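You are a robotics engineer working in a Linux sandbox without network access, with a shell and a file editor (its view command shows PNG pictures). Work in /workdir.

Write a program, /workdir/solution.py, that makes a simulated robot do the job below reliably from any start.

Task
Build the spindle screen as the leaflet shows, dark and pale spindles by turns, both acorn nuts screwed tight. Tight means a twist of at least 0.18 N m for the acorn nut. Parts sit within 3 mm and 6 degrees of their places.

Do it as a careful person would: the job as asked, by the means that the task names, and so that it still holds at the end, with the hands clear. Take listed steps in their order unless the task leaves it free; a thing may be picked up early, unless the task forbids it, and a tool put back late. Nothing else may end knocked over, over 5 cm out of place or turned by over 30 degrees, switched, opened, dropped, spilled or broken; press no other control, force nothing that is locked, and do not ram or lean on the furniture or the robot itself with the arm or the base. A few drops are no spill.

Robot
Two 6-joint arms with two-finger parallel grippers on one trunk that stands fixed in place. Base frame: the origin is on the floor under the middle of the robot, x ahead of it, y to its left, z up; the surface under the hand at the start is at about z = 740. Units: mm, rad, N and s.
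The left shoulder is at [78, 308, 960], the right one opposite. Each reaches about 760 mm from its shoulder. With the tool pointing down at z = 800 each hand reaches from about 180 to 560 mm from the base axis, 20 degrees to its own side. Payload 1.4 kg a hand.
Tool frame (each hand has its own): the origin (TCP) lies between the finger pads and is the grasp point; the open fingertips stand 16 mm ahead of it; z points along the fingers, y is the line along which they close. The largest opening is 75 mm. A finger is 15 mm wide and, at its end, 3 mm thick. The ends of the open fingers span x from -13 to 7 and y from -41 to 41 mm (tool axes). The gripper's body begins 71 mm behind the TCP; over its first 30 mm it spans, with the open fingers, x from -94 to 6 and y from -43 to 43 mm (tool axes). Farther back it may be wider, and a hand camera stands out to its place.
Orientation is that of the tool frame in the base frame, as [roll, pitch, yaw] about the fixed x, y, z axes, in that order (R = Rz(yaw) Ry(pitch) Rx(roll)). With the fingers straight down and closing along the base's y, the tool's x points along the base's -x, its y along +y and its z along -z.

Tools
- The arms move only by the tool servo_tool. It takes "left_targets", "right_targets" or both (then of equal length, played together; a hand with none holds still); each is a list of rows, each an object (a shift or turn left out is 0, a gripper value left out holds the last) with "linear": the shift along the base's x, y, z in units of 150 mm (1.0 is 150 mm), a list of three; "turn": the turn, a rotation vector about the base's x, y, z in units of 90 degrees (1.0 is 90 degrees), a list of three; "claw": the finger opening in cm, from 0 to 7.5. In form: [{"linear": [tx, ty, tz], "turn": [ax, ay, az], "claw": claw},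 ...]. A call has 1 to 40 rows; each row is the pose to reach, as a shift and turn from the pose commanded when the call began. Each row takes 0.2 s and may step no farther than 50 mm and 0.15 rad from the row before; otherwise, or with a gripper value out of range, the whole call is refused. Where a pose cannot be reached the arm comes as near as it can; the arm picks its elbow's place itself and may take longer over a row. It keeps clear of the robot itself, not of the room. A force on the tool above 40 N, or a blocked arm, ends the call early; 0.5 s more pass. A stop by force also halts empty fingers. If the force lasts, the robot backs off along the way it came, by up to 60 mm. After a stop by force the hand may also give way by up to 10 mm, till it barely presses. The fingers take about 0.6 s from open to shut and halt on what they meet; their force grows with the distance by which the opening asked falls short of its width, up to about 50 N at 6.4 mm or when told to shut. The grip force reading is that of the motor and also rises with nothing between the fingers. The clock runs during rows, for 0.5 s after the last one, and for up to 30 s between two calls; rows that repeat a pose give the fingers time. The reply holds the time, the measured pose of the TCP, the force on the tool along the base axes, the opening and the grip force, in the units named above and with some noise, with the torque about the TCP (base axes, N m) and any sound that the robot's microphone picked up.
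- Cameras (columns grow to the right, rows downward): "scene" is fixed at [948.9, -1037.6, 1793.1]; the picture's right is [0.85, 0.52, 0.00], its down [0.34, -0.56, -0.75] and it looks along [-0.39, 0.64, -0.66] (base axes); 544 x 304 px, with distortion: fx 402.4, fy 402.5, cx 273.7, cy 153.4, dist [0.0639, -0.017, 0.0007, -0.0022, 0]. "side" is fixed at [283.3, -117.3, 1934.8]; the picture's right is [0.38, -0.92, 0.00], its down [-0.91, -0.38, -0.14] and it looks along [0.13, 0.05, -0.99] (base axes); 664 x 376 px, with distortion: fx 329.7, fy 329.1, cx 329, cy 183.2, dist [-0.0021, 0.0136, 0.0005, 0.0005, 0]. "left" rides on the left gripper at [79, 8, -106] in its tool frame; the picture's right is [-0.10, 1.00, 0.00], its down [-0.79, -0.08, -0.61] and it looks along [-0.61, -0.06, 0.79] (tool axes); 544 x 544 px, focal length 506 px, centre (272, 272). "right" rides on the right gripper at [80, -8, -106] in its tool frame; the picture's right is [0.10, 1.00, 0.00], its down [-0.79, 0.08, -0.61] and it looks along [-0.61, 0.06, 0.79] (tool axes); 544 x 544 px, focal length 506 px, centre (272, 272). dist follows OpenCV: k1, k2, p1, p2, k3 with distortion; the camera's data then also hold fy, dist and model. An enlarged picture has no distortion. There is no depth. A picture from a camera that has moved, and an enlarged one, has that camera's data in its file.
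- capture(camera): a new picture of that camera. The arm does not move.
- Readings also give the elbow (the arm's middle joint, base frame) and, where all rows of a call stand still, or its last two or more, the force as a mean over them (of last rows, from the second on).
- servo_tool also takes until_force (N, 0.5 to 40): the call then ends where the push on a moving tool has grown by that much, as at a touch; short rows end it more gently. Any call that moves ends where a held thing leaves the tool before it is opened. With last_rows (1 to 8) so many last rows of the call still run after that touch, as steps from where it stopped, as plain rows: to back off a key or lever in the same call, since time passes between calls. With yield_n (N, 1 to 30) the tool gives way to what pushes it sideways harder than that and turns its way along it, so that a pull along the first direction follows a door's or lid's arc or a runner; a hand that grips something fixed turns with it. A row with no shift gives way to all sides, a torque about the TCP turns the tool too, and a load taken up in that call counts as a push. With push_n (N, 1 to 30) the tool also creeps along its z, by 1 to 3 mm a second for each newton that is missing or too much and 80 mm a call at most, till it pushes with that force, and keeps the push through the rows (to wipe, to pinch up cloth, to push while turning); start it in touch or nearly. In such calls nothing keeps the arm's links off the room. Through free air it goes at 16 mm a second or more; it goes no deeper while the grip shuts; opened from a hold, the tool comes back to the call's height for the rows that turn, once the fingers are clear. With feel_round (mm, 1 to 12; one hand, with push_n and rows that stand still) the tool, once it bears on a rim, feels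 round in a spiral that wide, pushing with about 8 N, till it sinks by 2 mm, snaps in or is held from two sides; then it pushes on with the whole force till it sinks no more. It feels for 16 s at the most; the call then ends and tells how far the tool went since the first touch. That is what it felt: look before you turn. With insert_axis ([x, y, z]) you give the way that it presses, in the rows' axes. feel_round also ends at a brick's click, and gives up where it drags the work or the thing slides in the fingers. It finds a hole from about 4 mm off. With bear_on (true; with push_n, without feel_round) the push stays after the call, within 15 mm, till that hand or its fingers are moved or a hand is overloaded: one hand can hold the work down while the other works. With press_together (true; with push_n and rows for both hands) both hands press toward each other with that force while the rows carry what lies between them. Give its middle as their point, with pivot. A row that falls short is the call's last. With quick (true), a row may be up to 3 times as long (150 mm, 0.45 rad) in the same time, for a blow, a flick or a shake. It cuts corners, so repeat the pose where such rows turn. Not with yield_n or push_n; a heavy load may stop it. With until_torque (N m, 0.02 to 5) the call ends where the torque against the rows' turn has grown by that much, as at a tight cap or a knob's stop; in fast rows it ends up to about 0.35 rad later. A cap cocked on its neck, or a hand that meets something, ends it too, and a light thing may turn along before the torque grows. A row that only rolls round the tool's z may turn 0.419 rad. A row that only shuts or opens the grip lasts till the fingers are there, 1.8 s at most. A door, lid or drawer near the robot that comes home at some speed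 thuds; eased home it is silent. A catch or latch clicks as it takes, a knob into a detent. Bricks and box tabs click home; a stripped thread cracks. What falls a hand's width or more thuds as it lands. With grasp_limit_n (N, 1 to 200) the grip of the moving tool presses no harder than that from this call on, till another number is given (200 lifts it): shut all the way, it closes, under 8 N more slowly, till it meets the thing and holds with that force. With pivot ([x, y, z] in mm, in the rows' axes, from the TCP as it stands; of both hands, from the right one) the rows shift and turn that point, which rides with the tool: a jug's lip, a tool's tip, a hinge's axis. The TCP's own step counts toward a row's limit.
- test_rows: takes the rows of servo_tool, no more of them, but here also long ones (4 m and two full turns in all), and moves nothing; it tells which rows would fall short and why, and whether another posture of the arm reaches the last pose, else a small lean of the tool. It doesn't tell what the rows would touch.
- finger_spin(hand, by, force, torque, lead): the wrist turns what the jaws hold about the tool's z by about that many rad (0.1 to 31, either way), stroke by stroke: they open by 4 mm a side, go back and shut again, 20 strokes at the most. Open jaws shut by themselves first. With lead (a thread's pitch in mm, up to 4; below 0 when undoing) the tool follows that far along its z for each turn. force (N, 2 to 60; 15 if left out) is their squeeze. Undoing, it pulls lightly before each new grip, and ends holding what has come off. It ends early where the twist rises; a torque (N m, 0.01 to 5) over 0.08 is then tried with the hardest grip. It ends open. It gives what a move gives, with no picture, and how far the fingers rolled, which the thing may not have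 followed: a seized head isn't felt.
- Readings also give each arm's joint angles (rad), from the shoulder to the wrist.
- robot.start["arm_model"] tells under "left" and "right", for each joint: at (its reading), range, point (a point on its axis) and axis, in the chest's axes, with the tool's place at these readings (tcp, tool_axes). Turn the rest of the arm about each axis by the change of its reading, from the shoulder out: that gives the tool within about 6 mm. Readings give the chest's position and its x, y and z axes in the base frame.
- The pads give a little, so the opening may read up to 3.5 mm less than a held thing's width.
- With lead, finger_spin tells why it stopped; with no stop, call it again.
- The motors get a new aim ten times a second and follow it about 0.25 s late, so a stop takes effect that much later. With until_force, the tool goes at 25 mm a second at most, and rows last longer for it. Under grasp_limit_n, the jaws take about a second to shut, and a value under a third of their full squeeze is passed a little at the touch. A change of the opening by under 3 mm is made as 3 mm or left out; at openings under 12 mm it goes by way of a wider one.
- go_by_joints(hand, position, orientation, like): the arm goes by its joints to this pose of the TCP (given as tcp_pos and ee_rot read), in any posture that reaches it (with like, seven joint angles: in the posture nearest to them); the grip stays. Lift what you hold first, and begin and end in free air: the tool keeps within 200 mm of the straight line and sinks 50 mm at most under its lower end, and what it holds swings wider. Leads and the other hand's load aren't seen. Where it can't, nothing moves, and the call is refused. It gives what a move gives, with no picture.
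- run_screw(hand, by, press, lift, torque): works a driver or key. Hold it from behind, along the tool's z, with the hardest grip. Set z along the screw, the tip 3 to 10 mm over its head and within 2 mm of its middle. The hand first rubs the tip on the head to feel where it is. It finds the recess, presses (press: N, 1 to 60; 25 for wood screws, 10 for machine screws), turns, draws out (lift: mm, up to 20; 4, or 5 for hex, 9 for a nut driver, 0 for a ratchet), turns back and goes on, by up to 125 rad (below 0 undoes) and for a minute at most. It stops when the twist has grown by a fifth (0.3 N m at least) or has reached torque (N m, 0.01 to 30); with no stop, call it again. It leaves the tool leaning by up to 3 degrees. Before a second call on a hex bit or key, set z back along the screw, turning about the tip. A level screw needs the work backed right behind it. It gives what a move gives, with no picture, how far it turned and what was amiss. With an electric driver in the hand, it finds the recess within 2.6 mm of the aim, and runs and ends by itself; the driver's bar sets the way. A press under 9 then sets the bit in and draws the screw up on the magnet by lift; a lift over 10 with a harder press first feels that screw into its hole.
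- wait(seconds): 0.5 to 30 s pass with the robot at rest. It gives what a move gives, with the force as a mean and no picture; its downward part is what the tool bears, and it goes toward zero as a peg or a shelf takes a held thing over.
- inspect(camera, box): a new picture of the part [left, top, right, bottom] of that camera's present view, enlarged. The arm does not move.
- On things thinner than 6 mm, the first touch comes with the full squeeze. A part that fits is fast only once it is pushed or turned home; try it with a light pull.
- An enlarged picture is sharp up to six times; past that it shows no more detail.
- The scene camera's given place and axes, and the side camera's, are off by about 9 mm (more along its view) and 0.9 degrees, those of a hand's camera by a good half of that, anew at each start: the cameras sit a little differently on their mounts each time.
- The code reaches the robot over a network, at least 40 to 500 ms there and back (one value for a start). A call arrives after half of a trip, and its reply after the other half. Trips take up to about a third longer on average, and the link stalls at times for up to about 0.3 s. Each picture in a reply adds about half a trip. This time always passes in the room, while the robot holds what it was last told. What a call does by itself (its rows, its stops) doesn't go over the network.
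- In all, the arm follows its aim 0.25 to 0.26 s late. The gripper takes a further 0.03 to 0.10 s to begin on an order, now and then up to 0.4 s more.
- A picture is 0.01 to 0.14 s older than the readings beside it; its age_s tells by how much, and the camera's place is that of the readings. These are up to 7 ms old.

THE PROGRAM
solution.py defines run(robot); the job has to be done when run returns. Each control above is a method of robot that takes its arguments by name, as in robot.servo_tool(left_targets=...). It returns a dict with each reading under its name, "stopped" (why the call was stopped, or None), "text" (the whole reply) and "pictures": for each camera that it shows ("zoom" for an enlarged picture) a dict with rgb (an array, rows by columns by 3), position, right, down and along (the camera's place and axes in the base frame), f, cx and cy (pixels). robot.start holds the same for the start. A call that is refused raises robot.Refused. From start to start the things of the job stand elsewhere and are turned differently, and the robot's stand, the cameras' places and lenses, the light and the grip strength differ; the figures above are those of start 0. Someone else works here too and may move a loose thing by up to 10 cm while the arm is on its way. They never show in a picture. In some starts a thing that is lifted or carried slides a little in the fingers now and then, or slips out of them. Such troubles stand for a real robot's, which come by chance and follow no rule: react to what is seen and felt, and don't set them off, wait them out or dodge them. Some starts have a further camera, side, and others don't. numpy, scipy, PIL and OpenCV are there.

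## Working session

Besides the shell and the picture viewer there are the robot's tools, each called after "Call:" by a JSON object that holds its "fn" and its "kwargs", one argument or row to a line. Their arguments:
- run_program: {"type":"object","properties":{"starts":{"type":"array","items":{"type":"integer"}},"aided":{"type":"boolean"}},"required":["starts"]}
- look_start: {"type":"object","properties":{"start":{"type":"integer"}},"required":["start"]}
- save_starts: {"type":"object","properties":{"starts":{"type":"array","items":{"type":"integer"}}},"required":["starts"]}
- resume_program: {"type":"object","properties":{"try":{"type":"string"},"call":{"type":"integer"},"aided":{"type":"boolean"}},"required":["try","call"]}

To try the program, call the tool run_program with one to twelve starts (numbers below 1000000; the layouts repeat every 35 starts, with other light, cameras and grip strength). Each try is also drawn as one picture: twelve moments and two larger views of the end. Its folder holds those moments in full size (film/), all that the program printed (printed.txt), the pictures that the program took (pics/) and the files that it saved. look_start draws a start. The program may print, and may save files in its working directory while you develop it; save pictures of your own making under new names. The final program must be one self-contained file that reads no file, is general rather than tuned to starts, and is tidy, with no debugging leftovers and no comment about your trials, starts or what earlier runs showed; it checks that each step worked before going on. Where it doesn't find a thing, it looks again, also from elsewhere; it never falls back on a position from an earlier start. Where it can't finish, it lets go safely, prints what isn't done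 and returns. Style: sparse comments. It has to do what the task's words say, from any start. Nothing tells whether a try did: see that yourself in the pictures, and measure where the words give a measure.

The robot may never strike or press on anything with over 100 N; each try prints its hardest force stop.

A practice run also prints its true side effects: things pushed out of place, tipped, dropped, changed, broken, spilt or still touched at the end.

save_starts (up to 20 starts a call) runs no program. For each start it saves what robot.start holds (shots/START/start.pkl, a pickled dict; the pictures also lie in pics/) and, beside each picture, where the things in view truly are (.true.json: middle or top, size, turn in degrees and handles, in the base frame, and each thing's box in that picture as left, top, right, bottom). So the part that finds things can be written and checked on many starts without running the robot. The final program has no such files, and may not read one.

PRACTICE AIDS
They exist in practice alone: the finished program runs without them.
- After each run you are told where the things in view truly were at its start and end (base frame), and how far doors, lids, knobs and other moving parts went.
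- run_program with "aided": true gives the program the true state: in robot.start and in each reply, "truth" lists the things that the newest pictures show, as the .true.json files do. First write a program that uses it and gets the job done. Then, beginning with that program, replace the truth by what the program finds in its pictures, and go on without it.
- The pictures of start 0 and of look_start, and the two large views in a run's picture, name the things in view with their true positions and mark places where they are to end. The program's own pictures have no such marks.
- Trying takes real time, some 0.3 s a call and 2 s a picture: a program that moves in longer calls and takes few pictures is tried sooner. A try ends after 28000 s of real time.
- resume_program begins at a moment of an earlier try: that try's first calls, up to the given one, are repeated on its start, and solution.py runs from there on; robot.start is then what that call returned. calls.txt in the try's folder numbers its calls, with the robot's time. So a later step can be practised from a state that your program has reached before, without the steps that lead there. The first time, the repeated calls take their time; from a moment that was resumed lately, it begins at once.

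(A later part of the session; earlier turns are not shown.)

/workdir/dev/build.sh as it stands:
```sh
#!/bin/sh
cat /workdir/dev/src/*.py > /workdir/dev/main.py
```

```bash
cd /workdir; sed -n 400,780p dev/src/6_job.py
```

```text
    def bring_plinth(self, slack=8):
        for _ in range(6):
            if self.strain([self.plinth.world()])[0] < slack:
                return
            path, holds = self.plan_carry() or self.plan_drag() or (None, None)
            if path is None:
                break
            note("MOVE", path[0][:2, 3], np.degrees(yaw_of(path[0])), path[-1][:2, 3], np.degrees(yaw_of(path[-1])), len(holds))
            self.clear_away(self.footprint(self.plinth, path) | Grid.grown(self.footprint(self.plinth, path[-1:]), 10))
            if way(self.plinth.world(), path[0]) < 15:
                self.carry(path, holds)
        raise Trouble("the plinth can't be brought within reach")

    def carry(self, path, holds):
        """Lifts the plinth a little by one rod or both, and takes it along the path."""
        for arm in self.arms:
            if arm not in holds:
                self.park(arm)
        for arm, grip in holds.items():
            self.make_way(arm, self.plinth.world() @ grip)
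        for arm, grip in holds.items():
            self.close_in(arm, self.plinth, self.plinth.world() @ grip, 32, [])
        self.claw(holds, 0, grasp_limit_n=200)
        note("rods", [arm.opening for arm in holds], [arm.force for arm in holds])
        grips = {arm: inv(self.plinth.world()) @ arm.world() for arm in holds}
        done = all(abs(arm.opening - 9) < 4 for arm in holds)
        stages = [line(self.plinth.world(), raised(self.plinth.world(), 14), 5), [raised(T, 14) for T in path[1:]],
                  line(raised(path[-1], 14), raised(path[-1], -1), 3)]
        for stage in stages:
            done = done and self.follow({arm: [T @ grip for T in stage] for arm, grip in grips.items()}, step=10, free=False)
            note("   carry", done, [fmt6(difference(stage[-1] @ grip, arm.world())) for arm, grip in grips.items()], [arm.force for arm in holds], [arm.opening for arm in holds])
        rods = [apply(arm.world() @ inv(grip), (0, 0, 0)) for arm, grip in grips.items()]
        first = next(iter(grips))
        yaw = yaw_of(first.world() @ inv(grips[first]))
        self.plinth.put(None, flat(*np.mean(rods, 0)[:2], yaw), spread(4, 0.05, 0.03, 1.5) * (1 if len(holds) == 2 else 4))
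        self.claw(holds, 32)
        self.follow({arm: [self.door(arm, arm.world(), [], 32)] for arm in holds}, step=10)
        if not self.confirm(self.plinth):
            raise Trouble("the plinth is not where it was put", self.plinth)
        note("   now", self.plinth.at(), np.degrees(yaw_of(self.plinth.T)))

    def confirm(self, body):
        """Whether a part is where it is thought to be, or near there, seen from up to three sides."""
        point = body.at(0, 0, 20)
        for arm, turn in itertools.islice(zip(itertools.cycle(self.nearest_first(point)), (0, 0, -50, 50)), 3 + any(arm.held for arm in self.arms)):
            if self.look_at(arm, body.at(0, 0, 20), 300, turn * arm.side, 55).get(body):
                return True
        return False

    def nearest_first(self, point):
        return sorted(self.arms, key=lambda arm: -arm.side * point[1])


# ---------------------------------------------------------------- the job

class Builder(Arranging):
    def survey(self):
        if not all(self.is_parked(arm) for arm in self.arms):
            self.follow({arm: [tool_pose((*arm.world()[:2, 3], 1015), 0, 0.35), self.rest_pose(arm)] for arm in self.arms}, step=30)
        for name in sorted(self.cameras, reverse=True):
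            self.explore(self.zoom(name, corners((130, -600, TABLE), (780, 600, TABLE))))
        for arm in self.arms:
            racks = [rack.at() for rack in self.racks.values() if rack.known and rack.at()[1] * arm.side > 0]
            self.look_at(arm, racks[0] if racks else np.array([480, 350 * arm.side, TABLE]), 300)
            self.look_at(arm, self.plinth.at(0, 0, 40) if self.plinth.known else np.array([520, 0, TABLE]), 330)
            self.look_at(arm, np.array([260, 0, TABLE]), 300, -50 * arm.side, 60)
            if self.plinth.known:
                self.look_at(arm, self.plinth.at(0, 0, 40), 220, -50 * arm.side, 35)
            for nut in self.nuts:
                if nut.known and self.nearest_first(nut.at())[0] is arm and not self.confirm(nut):
                    self.forget(nut)
            self.park(arm)
        self.find_missing()

    def find_missing(self):
        """Searches for the parts whose place is unknown: around where they were, then all over the table."""
        spots = [(x, y) for x in (290, 520, 200) for y in (0, 280, -280, 500, -500)]
        for body in [body for body in self.bodies if not body.known]:
            note("MISSING", body, body.at())
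            near = [body.at()[:2]] * 2 if body.at()[2] else []
            for k, spot in enumerate(near + spots + spots):
                point = np.r_[spot, TABLE]
                if not body.known and k == 0:
                    for name in self.cameras:
                        self.explore(self.zoom(name, point + corners((-300, -300, 0), (300, 300, 100))))
                if not body.known:
                    arm = self.nearest_first(point)[0]
                    arm = self.other(arm) if arm.held else arm
                    self.look_at(arm, point, 330, self.random.uniform(-50, 50), 65)
                if body.known and self.confirm(body):
                    break
                self.forget(body)
            else:
                raise Trouble(f"the {body.name} can't be found")
            note("FOUND", body, body.at())

    def fetch(self, bodies, site, rises):
        """Gets one of these parts into a hand that can bring it to the site. Gives the arm and its pose there."""
        for _ in range(4):
            arm = next((arm for arm in self.arms if arm.held), None)
            if arm is None and (choice := self.plan(bodies, site, rises)):
                self.take(*choice)
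                arm = choice[0]
            if arm and arm.held in bodies and (stance := self.target(arm, site, rises)) is not None:
                return arm, stance
            if arm:
                self.put_back(arm)
            elif is_rail(bodies[0]) and bodies[0].at()[0] < 232:
                self.draw_out(bodies[0])
            elif "spindle" not in bodies[0].name:
                self.stow(bodies[0])
        raise Trouble(f"no hand can bring the {bodies[0].name} to its place")

    def put_back(self, arm):
        body = arm.held
        if "spindle" not in body.name:
            return self.stow(body)
        for rack, (x, y) in itertools.product(self.racks.values(), SLOTS):
            seat = pose((x, y, PIN))
            if rack.known and all(way(pose(other.T[:3, 3]), seat) > 9 for other in self.riders(rack)):
                if (stance := self.target(arm, rack.world() @ seat, (0, 30))) is not None:
                    return self.stand(arm, rack, seat, stance)
        raise Trouble(f"there is no place for the {body.name}")

    def stand(self, arm, holder, seat, stance):
        spindle = arm.held
        self.insert(arm, holder, seat, stance, PIN)
        self.jostle(holder)
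        self.let_go(arm, holder, seat, self.SEATED)
        there = self.look(arm)
        note("stands", there.get(spindle), spindle.T[:3, 3] - seat[:3, 3], np.degrees(tilt_of(spindle.T)))
        if not there.get(spindle) or not self.sits(spindle, seat):
            raise Trouble(f"the {spindle.name} does not stand in its hole", spindle)

    @staticmethod
    def sits(body, seat):
        ends = [(x, 0, 0) for x in ((-ROD_X, ROD_X) if is_rail(body) else (0,))]
        return np.abs(apply(body.T, ends) - apply(seat, ends))[:, 2].max() < 2.5 and tilt_of(body.T) < 5 * DEG

    def fill(self, holder, seat, shade):
        there = [spindle for spindle in self.riders(holder) if norm(spindle.T[:2, 3] - seat[:2, 3]) < 9]
        if there and self.sits(there[0], seat):
            return
        spare = [spindle for spindle in self.spindles if shade in spindle.name and spindle.root() is not self.plinth]
        arm, stance = self.fetch(there or spare, holder.world() @ seat, (0, 30))
        self.stand(arm, holder, seat, stance)

    def fit_rail(self, rail, level):
        seat, mouth = pose(level * UP), ROD_TOP - level
        if rail.parent is self.plinth and self.sits(rail, seat):
            return
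        arm, stance = self.fetch([rail], self.plinth.world() @ seat, (0, mouth / 2, mouth + 20))
        height = max(self.insert(arm, self.plinth, seat, stance, mouth), 0)
        self.jostle(self.plinth)
        sd = np.array([0.5, 0.5, 3 + height / 2, 0.5 * DEG, (1 + height / 12) * DEG, 0.15 * DEG])
        self.let_go(arm, self.plinth, raised(seat, height / 2), sd)
        helper = self.other(arm)
        seen = [self.look_at(helper, rail.at() + (0, aside * helper.side, 0), distance, 0, 25).get(rail)
                for aside, distance in ((0, 330), (130, 220))]
        note("lies", height, seen, difference(seat, rail.T))
        if not any(seen) or not self.sits(rail, seat):
            raise Trouble(f"the {rail.name} is not down on the spindles", rail)

    def nut_on(self, x):
        return next((nut for nut in self.nuts if nut.parent is self.plinth and abs(nut.T[0, 3] - x) < 9), None)

    def fit_nut(self, x):
        """Sets a nut on its rod and runs it down. Tightened alone, it would lever the rail's other end up."""
        seat = pose((x, 0, THREAD_START))
        if self.nut_on(x) is None:
            spare = [nut for nut in self.nuts if nut.parent is not self.plinth]
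            side = self.plinth.at(x, 0, 0) - self.plinth.at()
            spare.sort(key=lambda nut: (not isinstance(nut.parent, Arm), -nut.at() @ side))
            arm, stance = self.fetch(spare[:1 + self.failures], self.plinth.world() @ seat, (0, 25))
            self.insert(arm, self.plinth, seat, stance, ROD_TOP - THREAD_START)
            self.let_go(arm, self.plinth, seat, spread(0.3, 0.5, 1, 0))
        nut = self.nut_on(x)
        for _ in range(3):
            if self.measure_nut(nut) < NUT_HOME + 2.0:
                return
            self.screw(nut, NUT_HOME + 1.0)
        raise Trouble("the nut does not go down the thread", nut)

    def measure_nut(self, nut):
        nut.loosen(spread(0.1, 1.5, 0.3, 0))
        looks = [self.look_at(arm, nut.at(), 200, turn, 20) for arm, turn in zip(self.nearest_first(nut.at())[:1] * 2, (-20, 20))
                 if nut.T[2, 3] < THREAD_START - 2]
        note("nut", [there.get(nut) for there in looks], nut.T[:3, 3].round(2).tolist(), difference(pose(UPPER_LEVEL * UP), self.inlaid.T))
        if looks and not any(there.get(nut) for there in looks):
            raise Trouble("the nut is not on its rod", nut)
        return nut.T[2, 3]

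    def tighten(self):
        """Makes one nut snug, then tightens both by turns till neither goes on any more."""
        for k, x in enumerate(itertools.islice(itertools.cycle((ROD_X, -ROD_X)), 7)):
            if self.nut_on(x) is None:
                self.fit_nut(x)
            turned = self.screw(self.nut_on(x), snug=k == 0)
            note("TIGHT", x, np.degrees(turned))
            if k >= 2 and turned < 45 * DEG:
                return
        raise Trouble("the nuts do not stay tight")

    @staticmethod
    def nut_grip(nut, heading, lean, lower=0.0):
        return tool_pose(nut.at() + (22 + 4 * lean - lower) * UP, heading, lean)

    def plan_strokes(self, arm, nut):
        """The lean of the hand and the headings, clockwise, through which it can turn the nut."""
        headings, options = arm.bearing(nut.at()) + np.arange(115, -116, -5) * DEG, []
        for lean in np.arange(10, 41, 10) * DEG:
            poses = np.array([self.nut_grip(nut, h, lean, nut.T[2, 3] - NUT_HOME) for h in headings])
            fine = self.worth(arm, poses, NUT_OPENING, [nut], (0, 12)) > 1.5
            runs = [(min(len(list(itertools.takewhile(bool, fine[k:]))), 34), -abs(k - 6), k) for k in range(len(fine))]
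            count, _, k = max(runs)
            options.append((count - 10 * lean, lean, headings[k:k + count]))
        _, lean, arc = max(options, key=lambda option: option[0])
        if len(arc) < 8:
            raise Trouble("there is no room to turn the nut")
        return lean, arc

    def screw(self, nut, height=None, snug=False):
        """Turns a nut, stroke by stroke, down to a height or else till it is snug or tight. Gives the angle turned."""
        arm = self.nearest_first(nut.at())[0]
        lean, arc = self.plan_strokes(arm, nut)
        note("SCREW", np.degrees(lean), len(arc))
        grip, middle = partial(self.nut_grip, nut, lean=lean), arc[len(arc) // 2]

        def heading():
            return middle + wrap(yaw_of(arm.world()) + np.pi - middle)

        def swing(to):
            headings = np.linspace(heading(), to, int(abs(to - heading()) / 0.25) + 2)[1:]
            if not self.follow({arm: [grip(h) for h in headings]}, NUT_OPENING, 60, quick=True):
                raise Trouble("the hand was stopped at the nut", nut)

        self.make_way(arm, grip(middle))
        self.close_in(arm, nut, grip(middle), NUT_OPENING, [nut])
        turned, tight = 0.0, False
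        for count in range(1, 30 if height else 12):
            left = (nut.T[2, 3] - height) / PITCH * 2 * np.pi if height else np.inf
            if tight or left < 0.4:
                break
            swing(arc[0])
            self.settle(arm, grip(arc[0]), 2.0, 2)
            span = min(arc[0] - arc[-1], left)
            angles = np.linspace(0, span, int(span / 0.125) + 2)[1:]
            lead = PITCH / (2 * np.pi) * (4 if nut.T[2, 3] > THREAD_START - 0.7 else 1)
            done = self.follow({arm: [grip(arc[0] - a, lower=lead * a) for a in angles]}, 0, 29, False,
                               grasp_limit_n=40, until_torque=0.2 if snug else 0.33)
            note("   stroke", done, turned / 6.28, arm.opening, arm.twist, arm.force, np.degrees(arc[0] - heading()))
            if abs(arm.opening - 26) > 4:
                self.claw([arm], NUT_OPENING)
                raise Trouble("the nut is not between the fingers", nut)
            angle = max(arc[0] - heading(), 0)
            turned += angle
            nut.T = raised(nut.T, -PITCH * angle / (2 * np.pi))
            nut.loosen(spread(0, 0.2, 0, 0))
            if done and nut.T[2, 3] > NUT_HOME + 1.5:
                arm.free_twists.append(arm.twist)
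            tight = (not done or self.net_twist(arm) > 0.28) and (snug or self.resists(arm))
            if count % 3 == 0:
                swing(middle)
                self.jostle(nut)
                self.look(arm)
                note("   look", nut.T[:3, 3].round(2).tolist())
        swing(middle)
        self.jostle(nut)
        self.follow({arm: [self.door(arm, arm.world(), [nut], NUT_OPENING)]}, step=10)
        if not tight and not height:
            raise Trouble("the nut does not get tight", nut)
        return turned

    @staticmethod
    def net_twist(arm):
        """The twist on the nut, less the wrist's friction as it showed while the nut ran free."""
        return arm.twist - np.percentile(arm.free_twists, 80)

    def resists(self, arm):
        """Winds the wrist up against a held nut. Gives whether it bore well over the twist that counts as tight."""
        most = 0.0
        for angle in [4.5] + [2.5] * 12:
            if most < TIGHT + 0.14:
                self.send({arm: [shifted(arm.command, np.r_[0, 0, 0, -angle * DEG * UP])] * 3})
                most = max(most, self.net_twist(arm))
                note("   proof", arm.twist, self.net_twist(arm), arm.force)
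        return most > TIGHT + 0.11

    def steps(self):
        yield "finding the parts", self.survey
        yield "bringing the plinth within reach", self.bring_plinth
        for row, holder, top, shades, rail, level in (("lower", self.plinth, PLINTH_TOP, ("dark", "pale"), self.pierced, LOWER_LEVEL),
                                                      ("upper", self.pierced, RAIL_HEIGHT, ("pale", "dark"), self.inlaid, UPPER_LEVEL)):
            for k in (0, 6, 2, 4, 1, 3, 5):
                yield f"spindle {k + 1} of the {row} row", partial(self.fill, holder, pose((HOLES[k], 0, top - PIN)), shades[k % 2])
            yield f"the {rail.name}", partial(self.fit_rail, rail, level)
        yield "the first nut", partial(self.fit_nut, -ROD_X)
        yield "the second nut", partial(self.fit_nut, ROD_X)
        yield "tightening the nuts", self.tighten
        yield "checking the screen", self.check_screen
        yield "clearing the hands", self.stand_clear

    def check_screen(self):
        for body in self.nuts + [self.inlaid]:
            body.loosen(spread(0.1, 1, 0.3, 0))
        seen = set()
        for arm, (aside, distance) in itertools.product(self.arms, ((0, 330), (150, 220))):
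            point = self.plinth.at(0, 0, 130 + aside / 3) + (0, aside * arm.side, 0)
            seen |= {body for body, there in self.look_at(arm, point, distance, -12 * self.failures, 22).items() if there}
        places = {self.pierced: LOWER_LEVEL, self.inlaid: UPPER_LEVEL, self.nuts[0]: NUT_HOME, self.nuts[1]: NUT_HOME}
        note("CHECK", [nut.T[2, 3].round(2) for nut in self.nuts], difference(pose(UPPER_LEVEL * UP), self.inlaid.T), difference(pose(LOWER_LEVEL * UP), self.pierced.T))
        for body in self.spindles + list(places):
            if body not in seen or body in places and not self.sits(body, pose(places[body] * UP)):
                raise Trouble(f"the {body.name} is not seen in its place")

    def give_up(self):
        """Puts down what the hands hold, in its place if that can be done, and takes them away."""
        for arm in self.arms:
            with suppress(Trouble, self.robot.Refused):
                if arm.held:
                    self.put_back(arm)
        for arm in self.arms:
            with suppress(Trouble, self.robot.Refused):
                if arm.held:
                    self.nudge(arm, (TABLE - arm.held.at()[2]) * UP, until_force=6)
                    self.let_go(arm, None, arm.held.world(), self.STANDING)
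        with suppress(Trouble, self.robot.Refused):
            self.stand_clear()

    def recover(self, trouble):
        for arm in self.arms:
            if arm.held and (self.failures % 2 == 0 or getattr(trouble, "suspect", None) is arm.held):
                self.put_back(arm)
        self.stand_clear()
        suspect = getattr(trouble, "suspect", None)
        for body in dict.fromkeys([suspect.root(), suspect]) if suspect else ():
            if body.present() and not isinstance(body.parent, Arm) and not self.confirm(body):
                self.forget(body)
        self.find_missing()
        if self.riders(self.plinth) and not any(arm.held for arm in self.arms):
            self.bring_plinth(slack=30)

    def persist(self, step):
        """Does a step, sorting out what went wrong between tries."""
        trouble = None
        for self.failures in range(7):
            try:
                if trouble:
                    self.recover(trouble)
                return step()
            except (Trouble, ValueError, self.robot.Refused) as error:
                note("TROUBLE", repr(error), "" if isinstance(error, Trouble) else __import__("traceback").format_exc())
                trouble = error
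        raise Trouble(str(trouble))


def run(robot):
    builder = Builder(robot)
    steps = list(builder.steps())
    for k, (name, step) in enumerate(steps):
        try:
            builder.persist(step)
        except Trouble as trouble:
            builder.give_up()
            print(f"Stopped at {name}: {trouble}. Not done: {', '.join(name for name, _ in steps[k:])}.")
            return
    print("The screen is built and both nuts are tight.")


def fmt6(v):
    return v[:3].round(1).tolist(), np.degrees(v[3:]).round(1).tolist()


def note(*values):
    pass
```

```bash
cd /workdir; du -sh runs/* | sort -h | tail -20; rm -rf runs/01[0-9]_*/ov/*.pkl runs/020_*/ov/*.pkl; df -h . | tail -1; sh dev/build.sh; diff <(cat dev/src/*.py) dev/main.py | head -3
```

```text
99M	runs/006_start9
101M	runs/006_start12
103M	runs/006_start3
189M	runs/022_start1066
333M	runs/021_start0
1.2G	runs/022_start1061
1.3G	runs/020_start26
1.4G	runs/022_start1059
1.4G	runs/022_start1067
1.4G	runs/022_start1069
1.4G	runs/022_start1076
1.4G	runs/022_start1082
1.5G	runs/022_start1051
1.5G	runs/022_start1060
1.5G	runs/022_start1074
1.7G	runs/020_start0
1.8G	runs/020_start16
2.0G	runs/020_start33
2.2G	runs/020_start15
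2.5G	runs/020_start11
/dev/vda        252G   17G   65G  21% /
```

Call:
{"fn": "run_program", "kwargs": {
  "starts": [1096,1101,1100,1118,1085,1087,1088,1089,1090,1091,1092,1093]
}}

```text
start 1096: the program ran to its end; ended at 3845 s after 1334 calls; force stops 0; side effects: none; picture: runs/023_start1096/film.png
truly, at the start (base frame, mm): screen plinth middle [509.0, -22.0, 843.0], turned -92.0 degrees; bobbin spindle middle [488.0, -289.0, 789.0], turned -102.0 degrees; ball spindle middle [387.0, 366.0, 789.0], turned -106.0 degrees; bobbin spindle middle [477.0, -338.0, 789.0], turned -102.0 degrees; ball spindle middle [401.0, 414.0, 789.0], turned -106.0 degrees; ball spindle middle [373.0, 318.0, 789.0], turned -106.0 degrees; bobbin spindle middle [467.0, -387.0, 789.0], turned -102.0 degrees; ball spindle middle [359.0, 270.0, 789.0], turned -106.0 degrees; bobbin spindle middle [456.0, -436.0, 789.0], turned -102.0 degrees; ball spindle middle [447.0, 374.0, 789.0], turned -106.0 degrees; ball spindle middle [433.0, 326.0, 789.0], turned -106.0 degrees; bobbin spindle middle [526.0, -374.0, 789.0], turned -102.0 degrees; ball spindle middle [419.0, 278.0, 789.0], turned -106.0 degrees; bobbin spindle middle [515.0, -423.0, 789.0], turned -102.0 degrees; pierced rail middle [279.0, -60.0, 751.0], turned -78.0 degrees; inlaid rail middle [180.0, -16.0, 751.0], turned 93.0 degrees
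truly, at the end (base frame, mm): screen plinth middle [418.0, -18.0, 843.0], turned -90.0 degrees; bobbin spindle middle [418.0, -17.0, 803.0], turned -31.0 degrees; ball spindle middle [418.0, -60.0, 803.0], turned -164.0 degrees; bobbin spindle middle [478.0, -338.0, 789.0], turned -102.0 degrees; ball spindle middle [418.0, 24.0, 803.0], turned -149.0 degrees; ball spindle middle [418.0, -144.0, 803.0], turned -164.0 degrees; bobbin spindle middle [418.0, -101.0, 803.0], turned -88.0 degrees; ball spindle middle [360.0, 270.0, 789.0], turned -107.0 degrees; bobbin spindle middle [456.0, -436.0, 789.0], turned -102.0 degrees; ball spindle middle [448.0, 374.0, 789.0], turned -107.0 degrees; ball spindle middle [434.0, 326.0, 789.0], turned -107.0 degrees; bobbin spindle middle [526.0, -374.0, 789.0], turned -102.0 degrees; ball spindle middle [418.0, 109.0, 803.0], turned -134.0 degrees; bobbin spindle middle [419.0, 67.0, 803.0], turned -15.0 degrees; pierced rail middle [279.0, -60.0, 751.0], turned -78.0 degrees; inlaid rail middle [180.0, -16.0, 751.0], turned 93.0 degrees
GAVE UP the pierced rail the pierced rail can't be found

start 1101: the program ran to its end; ended at 2031 s after 956 calls; force stops 0; side effects: none; picture: runs/023_start1101/film.png
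truly, at the start (base frame, mm): screen plinth middle [543.0, 7.0, 843.0], turned -172.0 degrees; bobbin spindle middle [457.0, -274.0, 789.0], turned -69.0 degrees; ball spindle middle [375.0, 281.0, 789.0], turned -99.0 degrees; bobbin spindle middle [475.0, -321.0, 789.0], turned -69.0 degrees; ball spindle middle [383.0, 331.0, 789.0], turned -99.0 degrees; ball spindle middle [367.0, 232.0, 789.0], turned -99.0 degrees; bobbin spindle middle [494.0, -367.0, 789.0], turned -69.0 degrees; ball spindle middle [359.0, 182.0, 789.0], turned -99.0 degrees; bobbin spindle middle [512.0, -414.0, 789.0], turned -69.0 degrees; ball spindle middle [433.0, 297.0, 789.0], turned -99.0 degrees; ball spindle middle [425.0, 248.0, 789.0], turned -99.0 degrees; bobbin spindle middle [536.0, -324.0, 789.0], turned -69.0 degrees; ball spindle middle [417.0, 199.0, 789.0], turned -99.0 degrees; bobbin spindle middle [554.0, -371.0, 789.0], turned -69.0 degrees; pierced rail middle [209.0, 161.0, 751.0], turned 90.0 degrees; inlaid rail middle [222.0, -281.0, 751.0], turned -101.0 degrees
truly, at the end (base frame, mm): screen plinth middle [354.0, -88.0, 843.0], turned -100.0 degrees; bobbin spindle middle [339.0, -171.0, 803.0], turned -85.0 degrees; ball spindle middle [354.0, -88.0, 883.0], turned -176.0 degrees; bobbin spindle middle [361.0, -47.0, 883.0], turned -23.0 degrees; ball spindle middle [332.0, -212.0, 803.0], turned -175.0 degrees; ball spindle middle [361.0, -47.0, 803.0], turned -145.0 degrees; bobbin spindle middle [331.0, -212.0, 883.0], turned -23.0 degrees; ball spindle middle [347.0, -130.0, 803.0], turned -131.0 degrees; bobbin spindle middle [346.0, -130.0, 883.0], turned -26.0 degrees; ball spindle middle [369.0, -6.0, 883.0], turned -115.0 degrees; ball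 spindle middle [376.0, 36.0, 803.0], turned -130.0 degrees; bobbin spindle middle [369.0, -6.0, 803.0], turned 2.0 degrees; ball spindle middle [339.0, -171.0, 883.0], turned -159.0 degrees; bobbin spindle middle [376.0, 36.0, 883.0], turned 4.0 degrees; pierced rail middle [354.0, -88.0, 843.0], turned 80.0 degrees; inlaid rail middle [353.0, -89.0, 923.0], turned -100.0 degrees
DONE

start 1100: the program ran to its end; ended at 1834 s after 923 calls; force stops 0; side effects: none; picture: runs/023_start1100/film.png
truly, at the start (base frame, mm): screen plinth middle [605.0, 77.0, 843.0], turned 178.0 degrees; bobbin spindle middle [541.0, -178.0, 789.0], turned -103.0 degrees; ball spindle middle [516.0, 293.0, 789.0], turned -94.0 degrees; bobbin spindle middle [530.0, -226.0, 789.0], turned -103.0 degrees; ball spindle middle [519.0, 343.0, 789.0], turned -94.0 degrees; ball spindle middle [512.0, 243.0, 789.0], turned -94.0 degrees; bobbin spindle middle [519.0, -275.0, 789.0], turned -103.0 degrees; ball spindle middle [509.0, 193.0, 789.0], turned -94.0 degrees; bobbin spindle middle [508.0, -324.0, 789.0], turned -103.0 degrees; ball spindle middle [572.0, 314.0, 789.0], turned -94.0 degrees; ball spindle middle [569.0, 264.0, 789.0], turned -94.0 degrees; bobbin spindle middle [578.0, -263.0, 789.0], turned -103.0 degrees; ball spindle middle [566.0, 214.0, 789.0], turned -94.0 degrees; bobbin spindle middle [567.0, -312.0, 789.0], turned -103.0 degrees; pierced rail middle [229.0, 80.0, 751.0], turned -91.0 degrees; inlaid rail middle [286.0, 71.0, 751.0], turned -88.0 degrees
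truly, at the end (base frame, mm): screen plinth middle [385.0, -67.0, 843.0], turned -91.0 degrees; bobbin spindle middle [387.0, -25.0, 883.0], turned -78.0 degrees; ball spindle middle [387.0, 59.0, 803.0], turned -152.0 degrees; bobbin spindle middle [385.0, -193.0, 883.0], turned -61.0 degrees; ball spindle middle [385.0, -109.0, 803.0], turned -148.0 degrees; ball spindle middle [384.0, -193.0, 803.0], turned -151.0 degrees; bobbin spindle middle [387.0, 17.0, 803.0], turned -31.0 degrees; ball spindle middle [386.0, -67.0, 883.0], turned -150.0 degrees; bobbin spindle middle [387.0, 59.0, 883.0], turned -29.0 degrees; ball spindle middle [386.0, -151.0, 883.0], turned -106.0 degrees; ball spindle middle [386.0, -25.0, 803.0], turned -136.0 degrees; bobbin spindle middle [386.0, -67.0, 803.0], turned -30.0 degrees; ball spindle middle [387.0, 17.0, 883.0], turned -165.0 degrees; bobbin spindle middle [385.0, -151.0, 803.0], turned -105.0 degrees; pierced rail middle [386.0, -67.0, 843.0], turned -91.0 degrees; inlaid rail middle [386.0, -67.0, 923.0], turned -91.0 degrees
DONE

start 1118: the program ran to its end; ended at 1883 s after 918 calls; force stops 0; side effects: none; picture: runs/023_start1118/film.png
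truly, at the start (base frame, mm): screen plinth middle [627.0, -6.0, 843.0], turned -90.0 degrees; bobbin spindle middle [442.0, -209.0, 789.0], turned -97.0 degrees; ball spindle middle [492.0, 353.0, 789.0], turned -58.0 degrees; bobbin spindle middle [436.0, -259.0, 789.0], turned -97.0 degrees; ball spindle middle [466.0, 396.0, 789.0], turned -58.0 degrees; ball spindle middle [518.0, 311.0, 789.0], turned -58.0 degrees; bobbin spindle middle [429.0, -308.0, 789.0], turned -97.0 degrees; ball spindle middle [544.0, 268.0, 789.0], turned -58.0 degrees; bobbin spindle middle [423.0, -358.0, 789.0], turned -97.0 degrees; ball spindle middle [525.0, 404.0, 789.0], turned -58.0 degrees; ball spindle middle [552.0, 361.0, 789.0], turned -58.0 degrees; bobbin spindle middle [487.0, -291.0, 789.0], turned -97.0 degrees; ball spindle middle [578.0, 319.0, 789.0], turned -58.0 degrees; bobbin spindle middle [481.0, -340.0, 789.0], turned -97.0 degrees; pierced rail middle [465.0, 35.0, 751.0], turned -77.0 degrees; inlaid rail middle [354.0, 56.0, 751.0], turned -86.0 degrees
truly, at the end (base frame, mm): screen plinth middle [395.0, 61.0, 843.0], turned -91.0 degrees; bobbin spindle middle [395.0, 18.0, 883.0], turned -60.0 degrees; ball spindle middle [397.0, 187.0, 803.0], turned -90.0 degrees; bobbin spindle middle [395.0, 60.0, 803.0], turned -29.0 degrees; ball spindle middle [393.0, -66.0, 803.0], turned -138.0 degrees; ball spindle middle [394.0, 19.0, 803.0], turned -105.0 degrees; bobbin spindle middle [397.0, 187.0, 883.0], turned -31.0 degrees; ball spindle middle [394.0, -24.0, 883.0], turned -136.0 degrees; bobbin spindle middle [393.0, -66.0, 883.0], turned -45.0 degrees; ball spindle middle [396.0, 102.0, 803.0], turned -106.0 degrees; ball spindle middle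 [395.0, 60.0, 883.0], turned -61.0 degrees; bobbin spindle middle [396.0, 102.0, 883.0], turned -60.0 degrees; ball spindle middle [396.0, 144.0, 883.0], turned -136.0 degrees; bobbin spindle middle [397.0, 145.0, 803.0], turned -16.0 degrees; pierced rail middle [395.0, 60.0, 843.0], turned -91.0 degrees; inlaid rail middle [395.0, 60.0, 923.0], turned -91.0 degrees
DONE

start 1085: the program ran to its end; ended at 1736 s after 936 calls; force stops 0; side effects: none; picture: runs/023_start1085/film.png
truly, at the start (base frame, mm): screen plinth middle [563.0, -116.0, 843.0], turned -86.0 degrees; bobbin spindle middle [422.0, -375.0, 789.0], turned -90.0 degrees; ball spindle middle [544.0, 281.0, 789.0], turned -98.0 degrees; bobbin spindle middle [423.0, -425.0, 789.0], turned -90.0 degrees; ball spindle middle [551.0, 330.0, 789.0], turned -98.0 degrees; ball spindle middle [538.0, 231.0, 789.0], turned -98.0 degrees; bobbin spindle middle [423.0, -475.0, 789.0], turned -90.0 degrees; ball spindle middle [531.0, 182.0, 789.0], turned -98.0 degrees; bobbin spindle middle [423.0, -525.0, 789.0], turned -90.0 degrees; ball spindle middle [602.0, 298.0, 789.0], turned -98.0 degrees; ball spindle middle [596.0, 249.0, 789.0], turned -98.0 degrees; bobbin spindle middle [478.0, -449.0, 789.0], turned -90.0 degrees; ball spindle middle [589.0, 199.0, 789.0], turned -98.0 degrees; bobbin spindle middle [478.0, -499.0, 789.0], turned -90.0 degrees; pierced rail middle [446.0, -91.0, 751.0], turned -83.0 degrees; inlaid rail middle [342.0, -97.0, 751.0], turned -92.0 degrees
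truly, at the end (base frame, mm): screen plinth middle [399.0, -55.0, 843.0], turned -91.0 degrees; bobbin spindle middle [399.0, -55.0, 803.0], turned -1.0 degrees; ball spindle middle [399.0, -55.0, 883.0], turned -166.0 degrees; bobbin spindle middle [401.0, 29.0, 803.0], turned -19.0 degrees; ball spindle middle [397.0, -139.0, 883.0], turned -102.0 degrees; ball spindle middle [396.0, -181.0, 803.0], turned -149.0 degrees; bobbin spindle middle [396.0, -181.0, 883.0], turned -14.0 degrees; ball spindle middle [402.0, 71.0, 803.0], turned -125.0 degrees; bobbin spindle middle [402.0, 71.0, 883.0], turned 15.0 degrees; ball spindle middle [401.0, 29.0, 883.0], turned -179.0 degrees; ball spindle middle [398.0, -97.0, 803.0], turned -137.0 degrees; bobbin spindle middle [398.0, -97.0, 883.0], turned -46.0 degrees; ball spindle middle [400.0, -13.0, 803.0], turned -137.0 degrees; bobbin spindle middle [400.0, -13.0, 883.0], turned -13.0 degrees; pierced rail middle [399.0, -55.0, 843.0], turned -91.0 degrees; inlaid rail middle [399.0, -55.0, 923.0], turned -91.0 degrees
DONE

start 1087: the program ran to its end; ended at 1613 s after 886 calls; force stops 0; side effects: none; picture: runs/023_start1087/film.png
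truly, at the start (base frame, mm): screen plinth middle [566.0, 10.0, 843.0], turned -96.0 degrees; bobbin spindle middle [493.0, -308.0, 789.0], turned -112.0 degrees; ball spindle middle [510.0, 366.0, 789.0], turned -71.0 degrees; bobbin spindle middle [474.0, -355.0, 789.0], turned -112.0 degrees; ball spindle middle [493.0, 413.0, 789.0], turned -71.0 degrees; ball spindle middle [526.0, 319.0, 789.0], turned -71.0 degrees; bobbin spindle middle [455.0, -401.0, 789.0], turned -112.0 degrees; ball spindle middle [543.0, 272.0, 789.0], turned -71.0 degrees; bobbin spindle middle [436.0, -447.0, 789.0], turned -112.0 degrees; ball spindle middle [553.0, 408.0, 789.0], turned -71.0 degrees; ball spindle middle [570.0, 361.0, 789.0], turned -71.0 degrees; bobbin spindle middle [516.0, -398.0, 789.0], turned -112.0 degrees; ball spindle middle [587.0, 314.0, 789.0], turned -71.0 degrees; bobbin spindle middle [497.0, -445.0, 789.0], turned -112.0 degrees; pierced rail middle [437.0, -11.0, 751.0], turned -91.0 degrees; inlaid rail middle [347.0, 50.0, 751.0], turned -89.0 degrees
truly, at the end (base frame, mm): screen plinth middle [433.0, 15.0, 843.0], turned -90.0 degrees; bobbin spindle middle [434.0, -26.0, 883.0], turned -76.0 degrees; ball spindle middle [434.0, -68.0, 883.0], turned -151.0 degrees; bobbin spindle middle [433.0, -69.0, 803.0], turned -103.0 degrees; ball spindle middle [434.0, 142.0, 803.0], turned -90.0 degrees; ball spindle middle [433.0, -111.0, 803.0], turned -136.0 degrees; bobbin spindle middle [434.0, 58.0, 883.0], turned -59.0 degrees; ball spindle middle [434.0, 16.0, 883.0], turned -134.0 degrees; bobbin spindle middle [433.0, 15.0, 803.0], turned -14.0 degrees; ball spindle middle [434.0, 99.0, 883.0], turned -76.0 degrees; ball spindle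 middle [433.0, -27.0, 803.0], turned -120.0 degrees; bobbin spindle middle [434.0, 142.0, 883.0], turned -59.0 degrees; ball spindle middle [433.0, 57.0, 803.0], turned -108.0 degrees; bobbin spindle middle [433.0, -110.0, 883.0], turned -46.0 degrees; pierced rail middle [433.0, 16.0, 843.0], turned -90.0 degrees; inlaid rail middle [433.0, 15.0, 923.0], turned -90.0 degrees
DONE

start 1088: the program ran to its end; ended at 1715 s after 855 calls; force stops 0; side effects: none; picture: runs/023_start1088/film.png
truly, at the start (base frame, mm): screen plinth middle [488.0, 99.0, 843.0], turned -95.0 degrees; bobbin spindle middle [392.0, -252.0, 789.0], turned -51.0 degrees; ball spindle middle [442.0, 487.0, 789.0], turned -73.0 degrees; bobbin spindle middle [424.0, -291.0, 789.0], turned -51.0 degrees; ball spindle middle [427.0, 535.0, 789.0], turned -73.0 degrees; ball spindle middle [456.0, 440.0, 789.0], turned -73.0 degrees; bobbin spindle middle [455.0, -330.0, 789.0], turned -51.0 degrees; ball spindle middle [471.0, 392.0, 789.0], turned -73.0 degrees; bobbin spindle middle [487.0, -369.0, 789.0], turned -51.0 degrees; ball spindle middle [487.0, 528.0, 789.0], turned -73.0 degrees; ball spindle middle [502.0, 480.0, 789.0], turned -73.0 degrees; bobbin spindle middle [482.0, -276.0, 789.0], turned -51.0 degrees; ball spindle middle [516.0, 432.0, 789.0], turned -73.0 degrees; bobbin spindle middle [514.0, -315.0, 789.0], turned -51.0 degrees; pierced rail middle [343.0, 102.0, 751.0], turned -87.0 degrees; inlaid rail middle [265.0, 122.0, 751.0], turned -96.0 degrees
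truly, at the end (base frame, mm): screen plinth middle [389.0, 59.0, 843.0], turned -92.0 degrees; bobbin spindle middle [390.0, 59.0, 803.0], turned -1.0 degrees; ball spindle middle [393.0, 144.0, 883.0], turned -107.0 degrees; bobbin spindle middle [391.0, 102.0, 883.0], turned -16.0 degrees; ball spindle middle [386.0, -67.0, 803.0], turned -165.0 degrees; ball spindle middle [391.0, 101.0, 803.0], turned -122.0 degrees; bobbin spindle middle [389.0, 18.0, 883.0], turned -1.0 degrees; ball spindle middle [394.0, 186.0, 803.0], turned -135.0 degrees; bobbin spindle middle [386.0, -66.0, 883.0], turned -1.0 degrees; ball spindle middle [390.0, 59.0, 883.0], turned -107.0 degrees; ball spindle middle [387.0, -24.0, 883.0], turned -168.0 degrees; bobbin spindle middle [392.0, 143.0, 803.0], turned 11.0 degrees; ball spindle middle [389.0, 17.0, 803.0], turned -136.0 degrees; bobbin spindle middle [393.0, 186.0, 883.0], turned 13.0 degrees; pierced rail middle [390.0, 60.0, 843.0], turned -92.0 degrees; inlaid rail middle [390.0, 60.0, 923.0], turned -92.0 degrees
DONE

start 1089: the program ran to its end; ended at 2354 s after 1030 calls; force stops 0; side effects: sc spindle8 on the floor; picture: runs/023_start1089/film.png
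truly, at the start (base frame, mm): screen plinth middle [444.0, 98.0, 843.0], turned -91.0 degrees; bobbin spindle middle [294.0, -179.0, 789.0], turned -64.0 degrees; ball spindle middle [470.0, 443.0, 789.0], turned -85.0 degrees; bobbin spindle middle [315.0, -224.0, 789.0], turned -64.0 degrees; ball spindle middle [465.0, 492.0, 789.0], turned -85.0 degrees; ball spindle middle [474.0, 393.0, 789.0], turned -85.0 degrees; bobbin spindle middle [337.0, -269.0, 789.0], turned -64.0 degrees; ball spindle middle [479.0, 343.0, 789.0], turned -85.0 degrees; bobbin spindle middle [359.0, -314.0, 789.0], turned -64.0 degrees; ball spindle middle [522.0, 472.0, 789.0], turned -85.0 degrees; ball spindle middle [527.0, 423.0, 789.0], turned -85.0 degrees; bobbin spindle middle [376.0, -223.0, 789.0], turned -64.0 degrees; ball spindle middle [531.0, 373.0, 789.0], turned -85.0 degrees; bobbin spindle middle [397.0, -268.0, 789.0], turned -64.0 degrees; pierced rail middle [355.0, 165.0, 751.0], turned -90.0 degrees; inlaid rail middle [294.0, 149.0, 751.0], turned -90.0 degrees
truly, at the end (base frame, mm): screen plinth middle [333.0, 121.0, 843.0], turned -82.0 degrees; bobbin spindle middle [346.0, 38.0, 803.0], turned -67.0 degrees; ball spindle middle [327.0, 163.0, 803.0], turned -126.0 degrees; bobbin spindle middle [352.0, -4.0, 883.0], turned -54.0 degrees; ball spindle middle [315.0, 246.0, 803.0], turned -144.0 degrees; ball spindle middle [321.0, 204.0, 883.0], turned -83.0 degrees; bobbin spindle middle [339.0, 79.0, 883.0], turned -22.0 degrees; ball spindle middle [352.0, -4.0, 803.0], turned -140.0 degrees; bobbin spindle middle [282.0, 805.0, 8.0], turned 81.0 degrees; ball spindle middle [339.0, 79.0, 803.0], turned -140.0 degrees; ball spindle middle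 [333.0, 121.0, 883.0], turned -169.0 degrees; bobbin spindle middle [321.0, 204.0, 803.0], turned 9.0 degrees; ball spindle middle [346.0, 38.0, 883.0], turned -157.0 degrees; bobbin spindle middle [327.0, 163.0, 883.0], turned -21.0 degrees; pierced rail middle [333.0, 121.0, 843.0], turned -82.0 degrees; inlaid rail middle [333.0, 120.0, 923.0], turned -82.0 degrees
GAVE UP checking the screen the pale spindle is not seen in its place

start 1090: the program ran to its end; ended at 1723 s after 868 calls; force stops 0; side effects: none; picture: runs/023_start1090/film.png
truly, at the start (base frame, mm): screen plinth middle [583.0, -4.0, 843.0], turned -97.0 degrees; bobbin spindle middle [495.0, -313.0, 789.0], turned -75.0 degrees; ball spindle middle [515.0, 393.0, 789.0], turned -76.0 degrees; bobbin spindle middle [509.0, -361.0, 789.0], turned -75.0 degrees; ball spindle middle [503.0, 442.0, 789.0], turned -76.0 degrees; ball spindle middle [528.0, 345.0, 789.0], turned -76.0 degrees; bobbin spindle middle [522.0, -410.0, 789.0], turned -75.0 degrees; ball spindle middle [540.0, 296.0, 789.0], turned -76.0 degrees; bobbin spindle middle [535.0, -458.0, 789.0], turned -75.0 degrees; ball spindle middle [563.0, 431.0, 789.0], turned -76.0 degrees; ball spindle middle [575.0, 382.0, 789.0], turned -76.0 degrees; bobbin spindle middle [568.0, -371.0, 789.0], turned -75.0 degrees; ball spindle middle [587.0, 334.0, 789.0], turned -76.0 degrees; bobbin spindle middle [582.0, -419.0, 789.0], turned -75.0 degrees; pierced rail middle [439.0, 40.0, 751.0], turned -88.0 degrees; inlaid rail middle [342.0, 58.0, 751.0], turned -89.0 degrees
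truly, at the end (base frame, mm): screen plinth middle [430.0, 0.0, 843.0], turned -91.0 degrees; bobbin spindle middle [429.0, -84.0, 803.0], turned -74.0 degrees; ball spindle middle [432.0, 42.0, 803.0], turned -121.0 degrees; bobbin spindle middle [431.0, 43.0, 883.0], turned -17.0 degrees; ball spindle middle [433.0, 127.0, 803.0], turned 164.0 degrees; ball spindle middle [433.0, 85.0, 883.0], turned -77.0 degrees; bobbin spindle middle [429.0, -126.0, 883.0], turned -14.0 degrees; ball spindle middle [429.0, -126.0, 803.0], turned -137.0 degrees; bobbin spindle middle [430.0, -42.0, 883.0], turned -32.0 degrees; ball spindle middle [430.0, -42.0, 803.0], turned -136.0 degrees; ball spindle middle [431.0, 0.0, 883.0], turned -167.0 degrees; bobbin spindle middle [432.0, 85.0, 803.0], turned 11.0 degrees; ball spindle middle [430.0, -84.0, 883.0], turned -77.0 degrees; bobbin spindle middle [433.0, 127.0, 883.0], turned -17.0 degrees; pierced rail middle [431.0, 1.0, 843.0], turned -91.0 degrees; inlaid rail middle [431.0, 1.0, 923.0], turned -91.0 degrees
DONE

start 1091: the program ran to its end; ended at 1322 s after 685 calls; force stops 0; side effects: none; picture: runs/023_start1091/film.png
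truly, at the start (base frame, mm): screen plinth middle [425.0, 3.0, 843.0], turned 85.0 degrees; bobbin spindle middle [439.0, -278.0, 789.0], turned -102.0 degrees; ball spindle middle [326.0, 369.0, 789.0], turned -65.0 degrees; bobbin spindle middle [429.0, -327.0, 789.0], turned -102.0 degrees; ball spindle middle [305.0, 414.0, 789.0], turned -65.0 degrees; ball spindle middle [347.0, 324.0, 789.0], turned -65.0 degrees; bobbin spindle middle [418.0, -376.0, 789.0], turned -102.0 degrees; ball spindle middle [368.0, 279.0, 789.0], turned -65.0 degrees; bobbin spindle middle [408.0, -424.0, 789.0], turned -102.0 degrees; ball spindle middle [365.0, 415.0, 789.0], turned -65.0 degrees; ball spindle middle [386.0, 370.0, 789.0], turned -65.0 degrees; bobbin spindle middle [477.0, -363.0, 789.0], turned -102.0 degrees; ball spindle middle [408.0, 325.0, 789.0], turned -65.0 degrees; bobbin spindle middle [467.0, -412.0, 789.0], turned -102.0 degrees; pierced rail middle [300.0, -116.0, 751.0], turned -88.0 degrees; inlaid rail middle [223.0, 93.0, 751.0], turned -87.0 degrees
truly, at the end (base frame, mm): screen plinth middle [423.0, 3.0, 843.0], turned 84.0 degrees; bobbin spindle middle [424.0, 3.0, 803.0], turned -34.0 degrees; ball spindle middle [424.0, 3.0, 883.0], turned -95.0 degrees; bobbin spindle middle [429.0, 44.0, 883.0], turned -66.0 degrees; ball spindle middle [433.0, 87.0, 883.0], turned -110.0 degrees; ball spindle middle [419.0, -39.0, 803.0], turned -127.0 degrees; bobbin spindle middle [415.0, -80.0, 803.0], turned -93.0 degrees; ball spindle middle [411.0, -123.0, 803.0], turned -156.0 degrees; bobbin spindle middle [420.0, -38.0, 883.0], turned -37.0 degrees; ball spindle middle [437.0, 129.0, 803.0], turned -125.0 degrees; ball spindle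 middle [428.0, 45.0, 803.0], turned -112.0 degrees; bobbin spindle middle [433.0, 87.0, 803.0], turned -21.0 degrees; ball spindle middle [416.0, -80.0, 883.0], turned -157.0 degrees; bobbin spindle middle [411.0, -122.0, 883.0], turned -50.0 degrees; pierced rail middle [424.0, 3.0, 843.0], turned -96.0 degrees; inlaid rail middle [424.0, 3.0, 923.0], turned -96.0 degrees
GAVE UP the second nut no clear way for the left arm

start 1092: the program ran to its end; ended at 2006 s after 947 calls; force stops 0; side effects: none; picture: runs/023_start1092/film.png
truly, at the start (base frame, mm): screen plinth middle [533.0, 81.0, 843.0], turned -101.0 degrees; bobbin spindle middle [388.0, -224.0, 789.0], turned -69.0 degrees; ball spindle middle [541.0, 459.0, 789.0], turned -84.0 degrees; bobbin spindle middle [406.0, -271.0, 789.0], turned -69.0 degrees; ball spindle middle [535.0, 509.0, 789.0], turned -84.0 degrees; ball spindle middle [546.0, 409.0, 789.0], turned -84.0 degrees; bobbin spindle middle [425.0, -317.0, 789.0], turned -69.0 degrees; ball spindle middle [552.0, 360.0, 789.0], turned -84.0 degrees; bobbin spindle middle [443.0, -364.0, 789.0], turned -69.0 degrees; ball spindle middle [593.0, 490.0, 789.0], turned -84.0 degrees; ball spindle middle [598.0, 440.0, 789.0], turned -84.0 degrees; bobbin spindle middle [467.0, -274.0, 789.0], turned -69.0 degrees; ball spindle middle [604.0, 390.0, 789.0], turned -84.0 degrees; bobbin spindle middle [485.0, -321.0, 789.0], turned -69.0 degrees; pierced rail middle [375.0, 81.0, 751.0], turned -89.0 degrees; inlaid rail middle [288.0, 84.0, 751.0], turned -92.0 degrees
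truly, at the end (base frame, mm): screen plinth middle [373.0, 77.0, 843.0], turned -91.0 degrees; bobbin spindle middle [374.0, 118.0, 883.0], turned -33.0 degrees; ball spindle middle [374.0, 118.0, 803.0], turned -133.0 degrees; bobbin spindle middle [373.0, 77.0, 803.0], turned -2.0 degrees; ball spindle middle [376.0, 203.0, 803.0], turned -74.0 degrees; ball spindle middle [374.0, 161.0, 883.0], turned -166.0 degrees; bobbin spindle middle [372.0, 35.0, 883.0], turned -14.0 degrees; ball spindle middle [371.0, -50.0, 803.0], turned -151.0 degrees; bobbin spindle middle [371.0, -49.0, 883.0], turned -13.0 degrees; ball spindle middle [372.0, 34.0, 803.0], turned -151.0 degrees; ball spindle middle [373.0, 76.0, 883.0], turned 179.0 degrees; bobbin spindle middle [375.0, 161.0, 803.0], turned -5.0 degrees; ball spindle middle [372.0, -8.0, 883.0], turned -166.0 degrees; bobbin spindle middle [375.0, 203.0, 883.0], turned 1.0 degrees; pierced rail middle [373.0, 76.0, 843.0], turned -91.0 degrees; inlaid rail middle [373.0, 77.0, 923.0], turned -91.0 degrees
DONE

start 1093: the program ran to its end; ended at 1561 s after 873 calls; force stops 0; side effects: none; picture: runs/023_start1093/film.png
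truly, at the start (base frame, mm): screen plinth middle [600.0, -35.0, 843.0], turned 77.0 degrees; bobbin spindle middle [550.0, -336.0, 789.0], turned -123.0 degrees; ball spindle middle [526.0, 362.0, 789.0], turned -107.0 degrees; bobbin spindle middle [523.0, -378.0, 789.0], turned -123.0 degrees; ball spindle middle [540.0, 410.0, 789.0], turned -107.0 degrees; ball spindle middle [512.0, 314.0, 789.0], turned -107.0 degrees; bobbin spindle middle [496.0, -420.0, 789.0], turned -123.0 degrees; ball spindle middle [497.0, 266.0, 789.0], turned -107.0 degrees; bobbin spindle middle [469.0, -462.0, 789.0], turned -123.0 degrees; ball spindle middle [586.0, 370.0, 789.0], turned -107.0 degrees; ball spindle middle [572.0, 323.0, 789.0], turned -107.0 degrees; bobbin spindle middle [556.0, -429.0, 789.0], turned -123.0 degrees; ball spindle middle [557.0, 275.0, 789.0], turned -107.0 degrees; bobbin spindle middle [528.0, -471.0, 789.0], turned -123.0 degrees; pierced rail middle [430.0, -79.0, 751.0], turned 87.0 degrees; inlaid rail middle [342.0, -70.0, 751.0], turned -96.0 degrees
truly, at the end (base frame, mm): screen plinth middle [401.0, -59.0, 843.0], turned 89.0 degrees; bobbin spindle middle [402.0, -18.0, 883.0], turned -75.0 degrees; ball spindle middle [399.0, -144.0, 883.0], turned -137.0 degrees; bobbin spindle middle [400.0, -102.0, 883.0], turned -90.0 degrees; ball spindle middle [401.0, -60.0, 883.0], turned 163.0 degrees; ball spindle middle [399.0, -186.0, 803.0], turned -166.0 degrees; bobbin spindle middle [401.0, -59.0, 803.0], turned -107.0 degrees; ball spindle middle [404.0, 66.0, 803.0], turned -135.0 degrees; bobbin spindle middle [398.0, -186.0, 883.0], turned -61.0 degrees; ball spindle middle [403.0, 24.0, 883.0], turned 164.0 degrees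; ball spindle middle [402.0, -18.0, 803.0], turned -152.0 degrees; bobbin spindle middle [403.0, 24.0, 803.0], turned -44.0 degrees; ball spindle middle [401.0, -102.0, 803.0], turned -151.0 degrees; bobbin spindle middle [400.0, -144.0, 803.0], turned -107.0 degrees; pierced rail middle [401.0, -60.0, 843.0], turned 89.0 degrees; inlaid rail middle [400.0, -60.0, 923.0], turned -91.0 degrees
DONE
```

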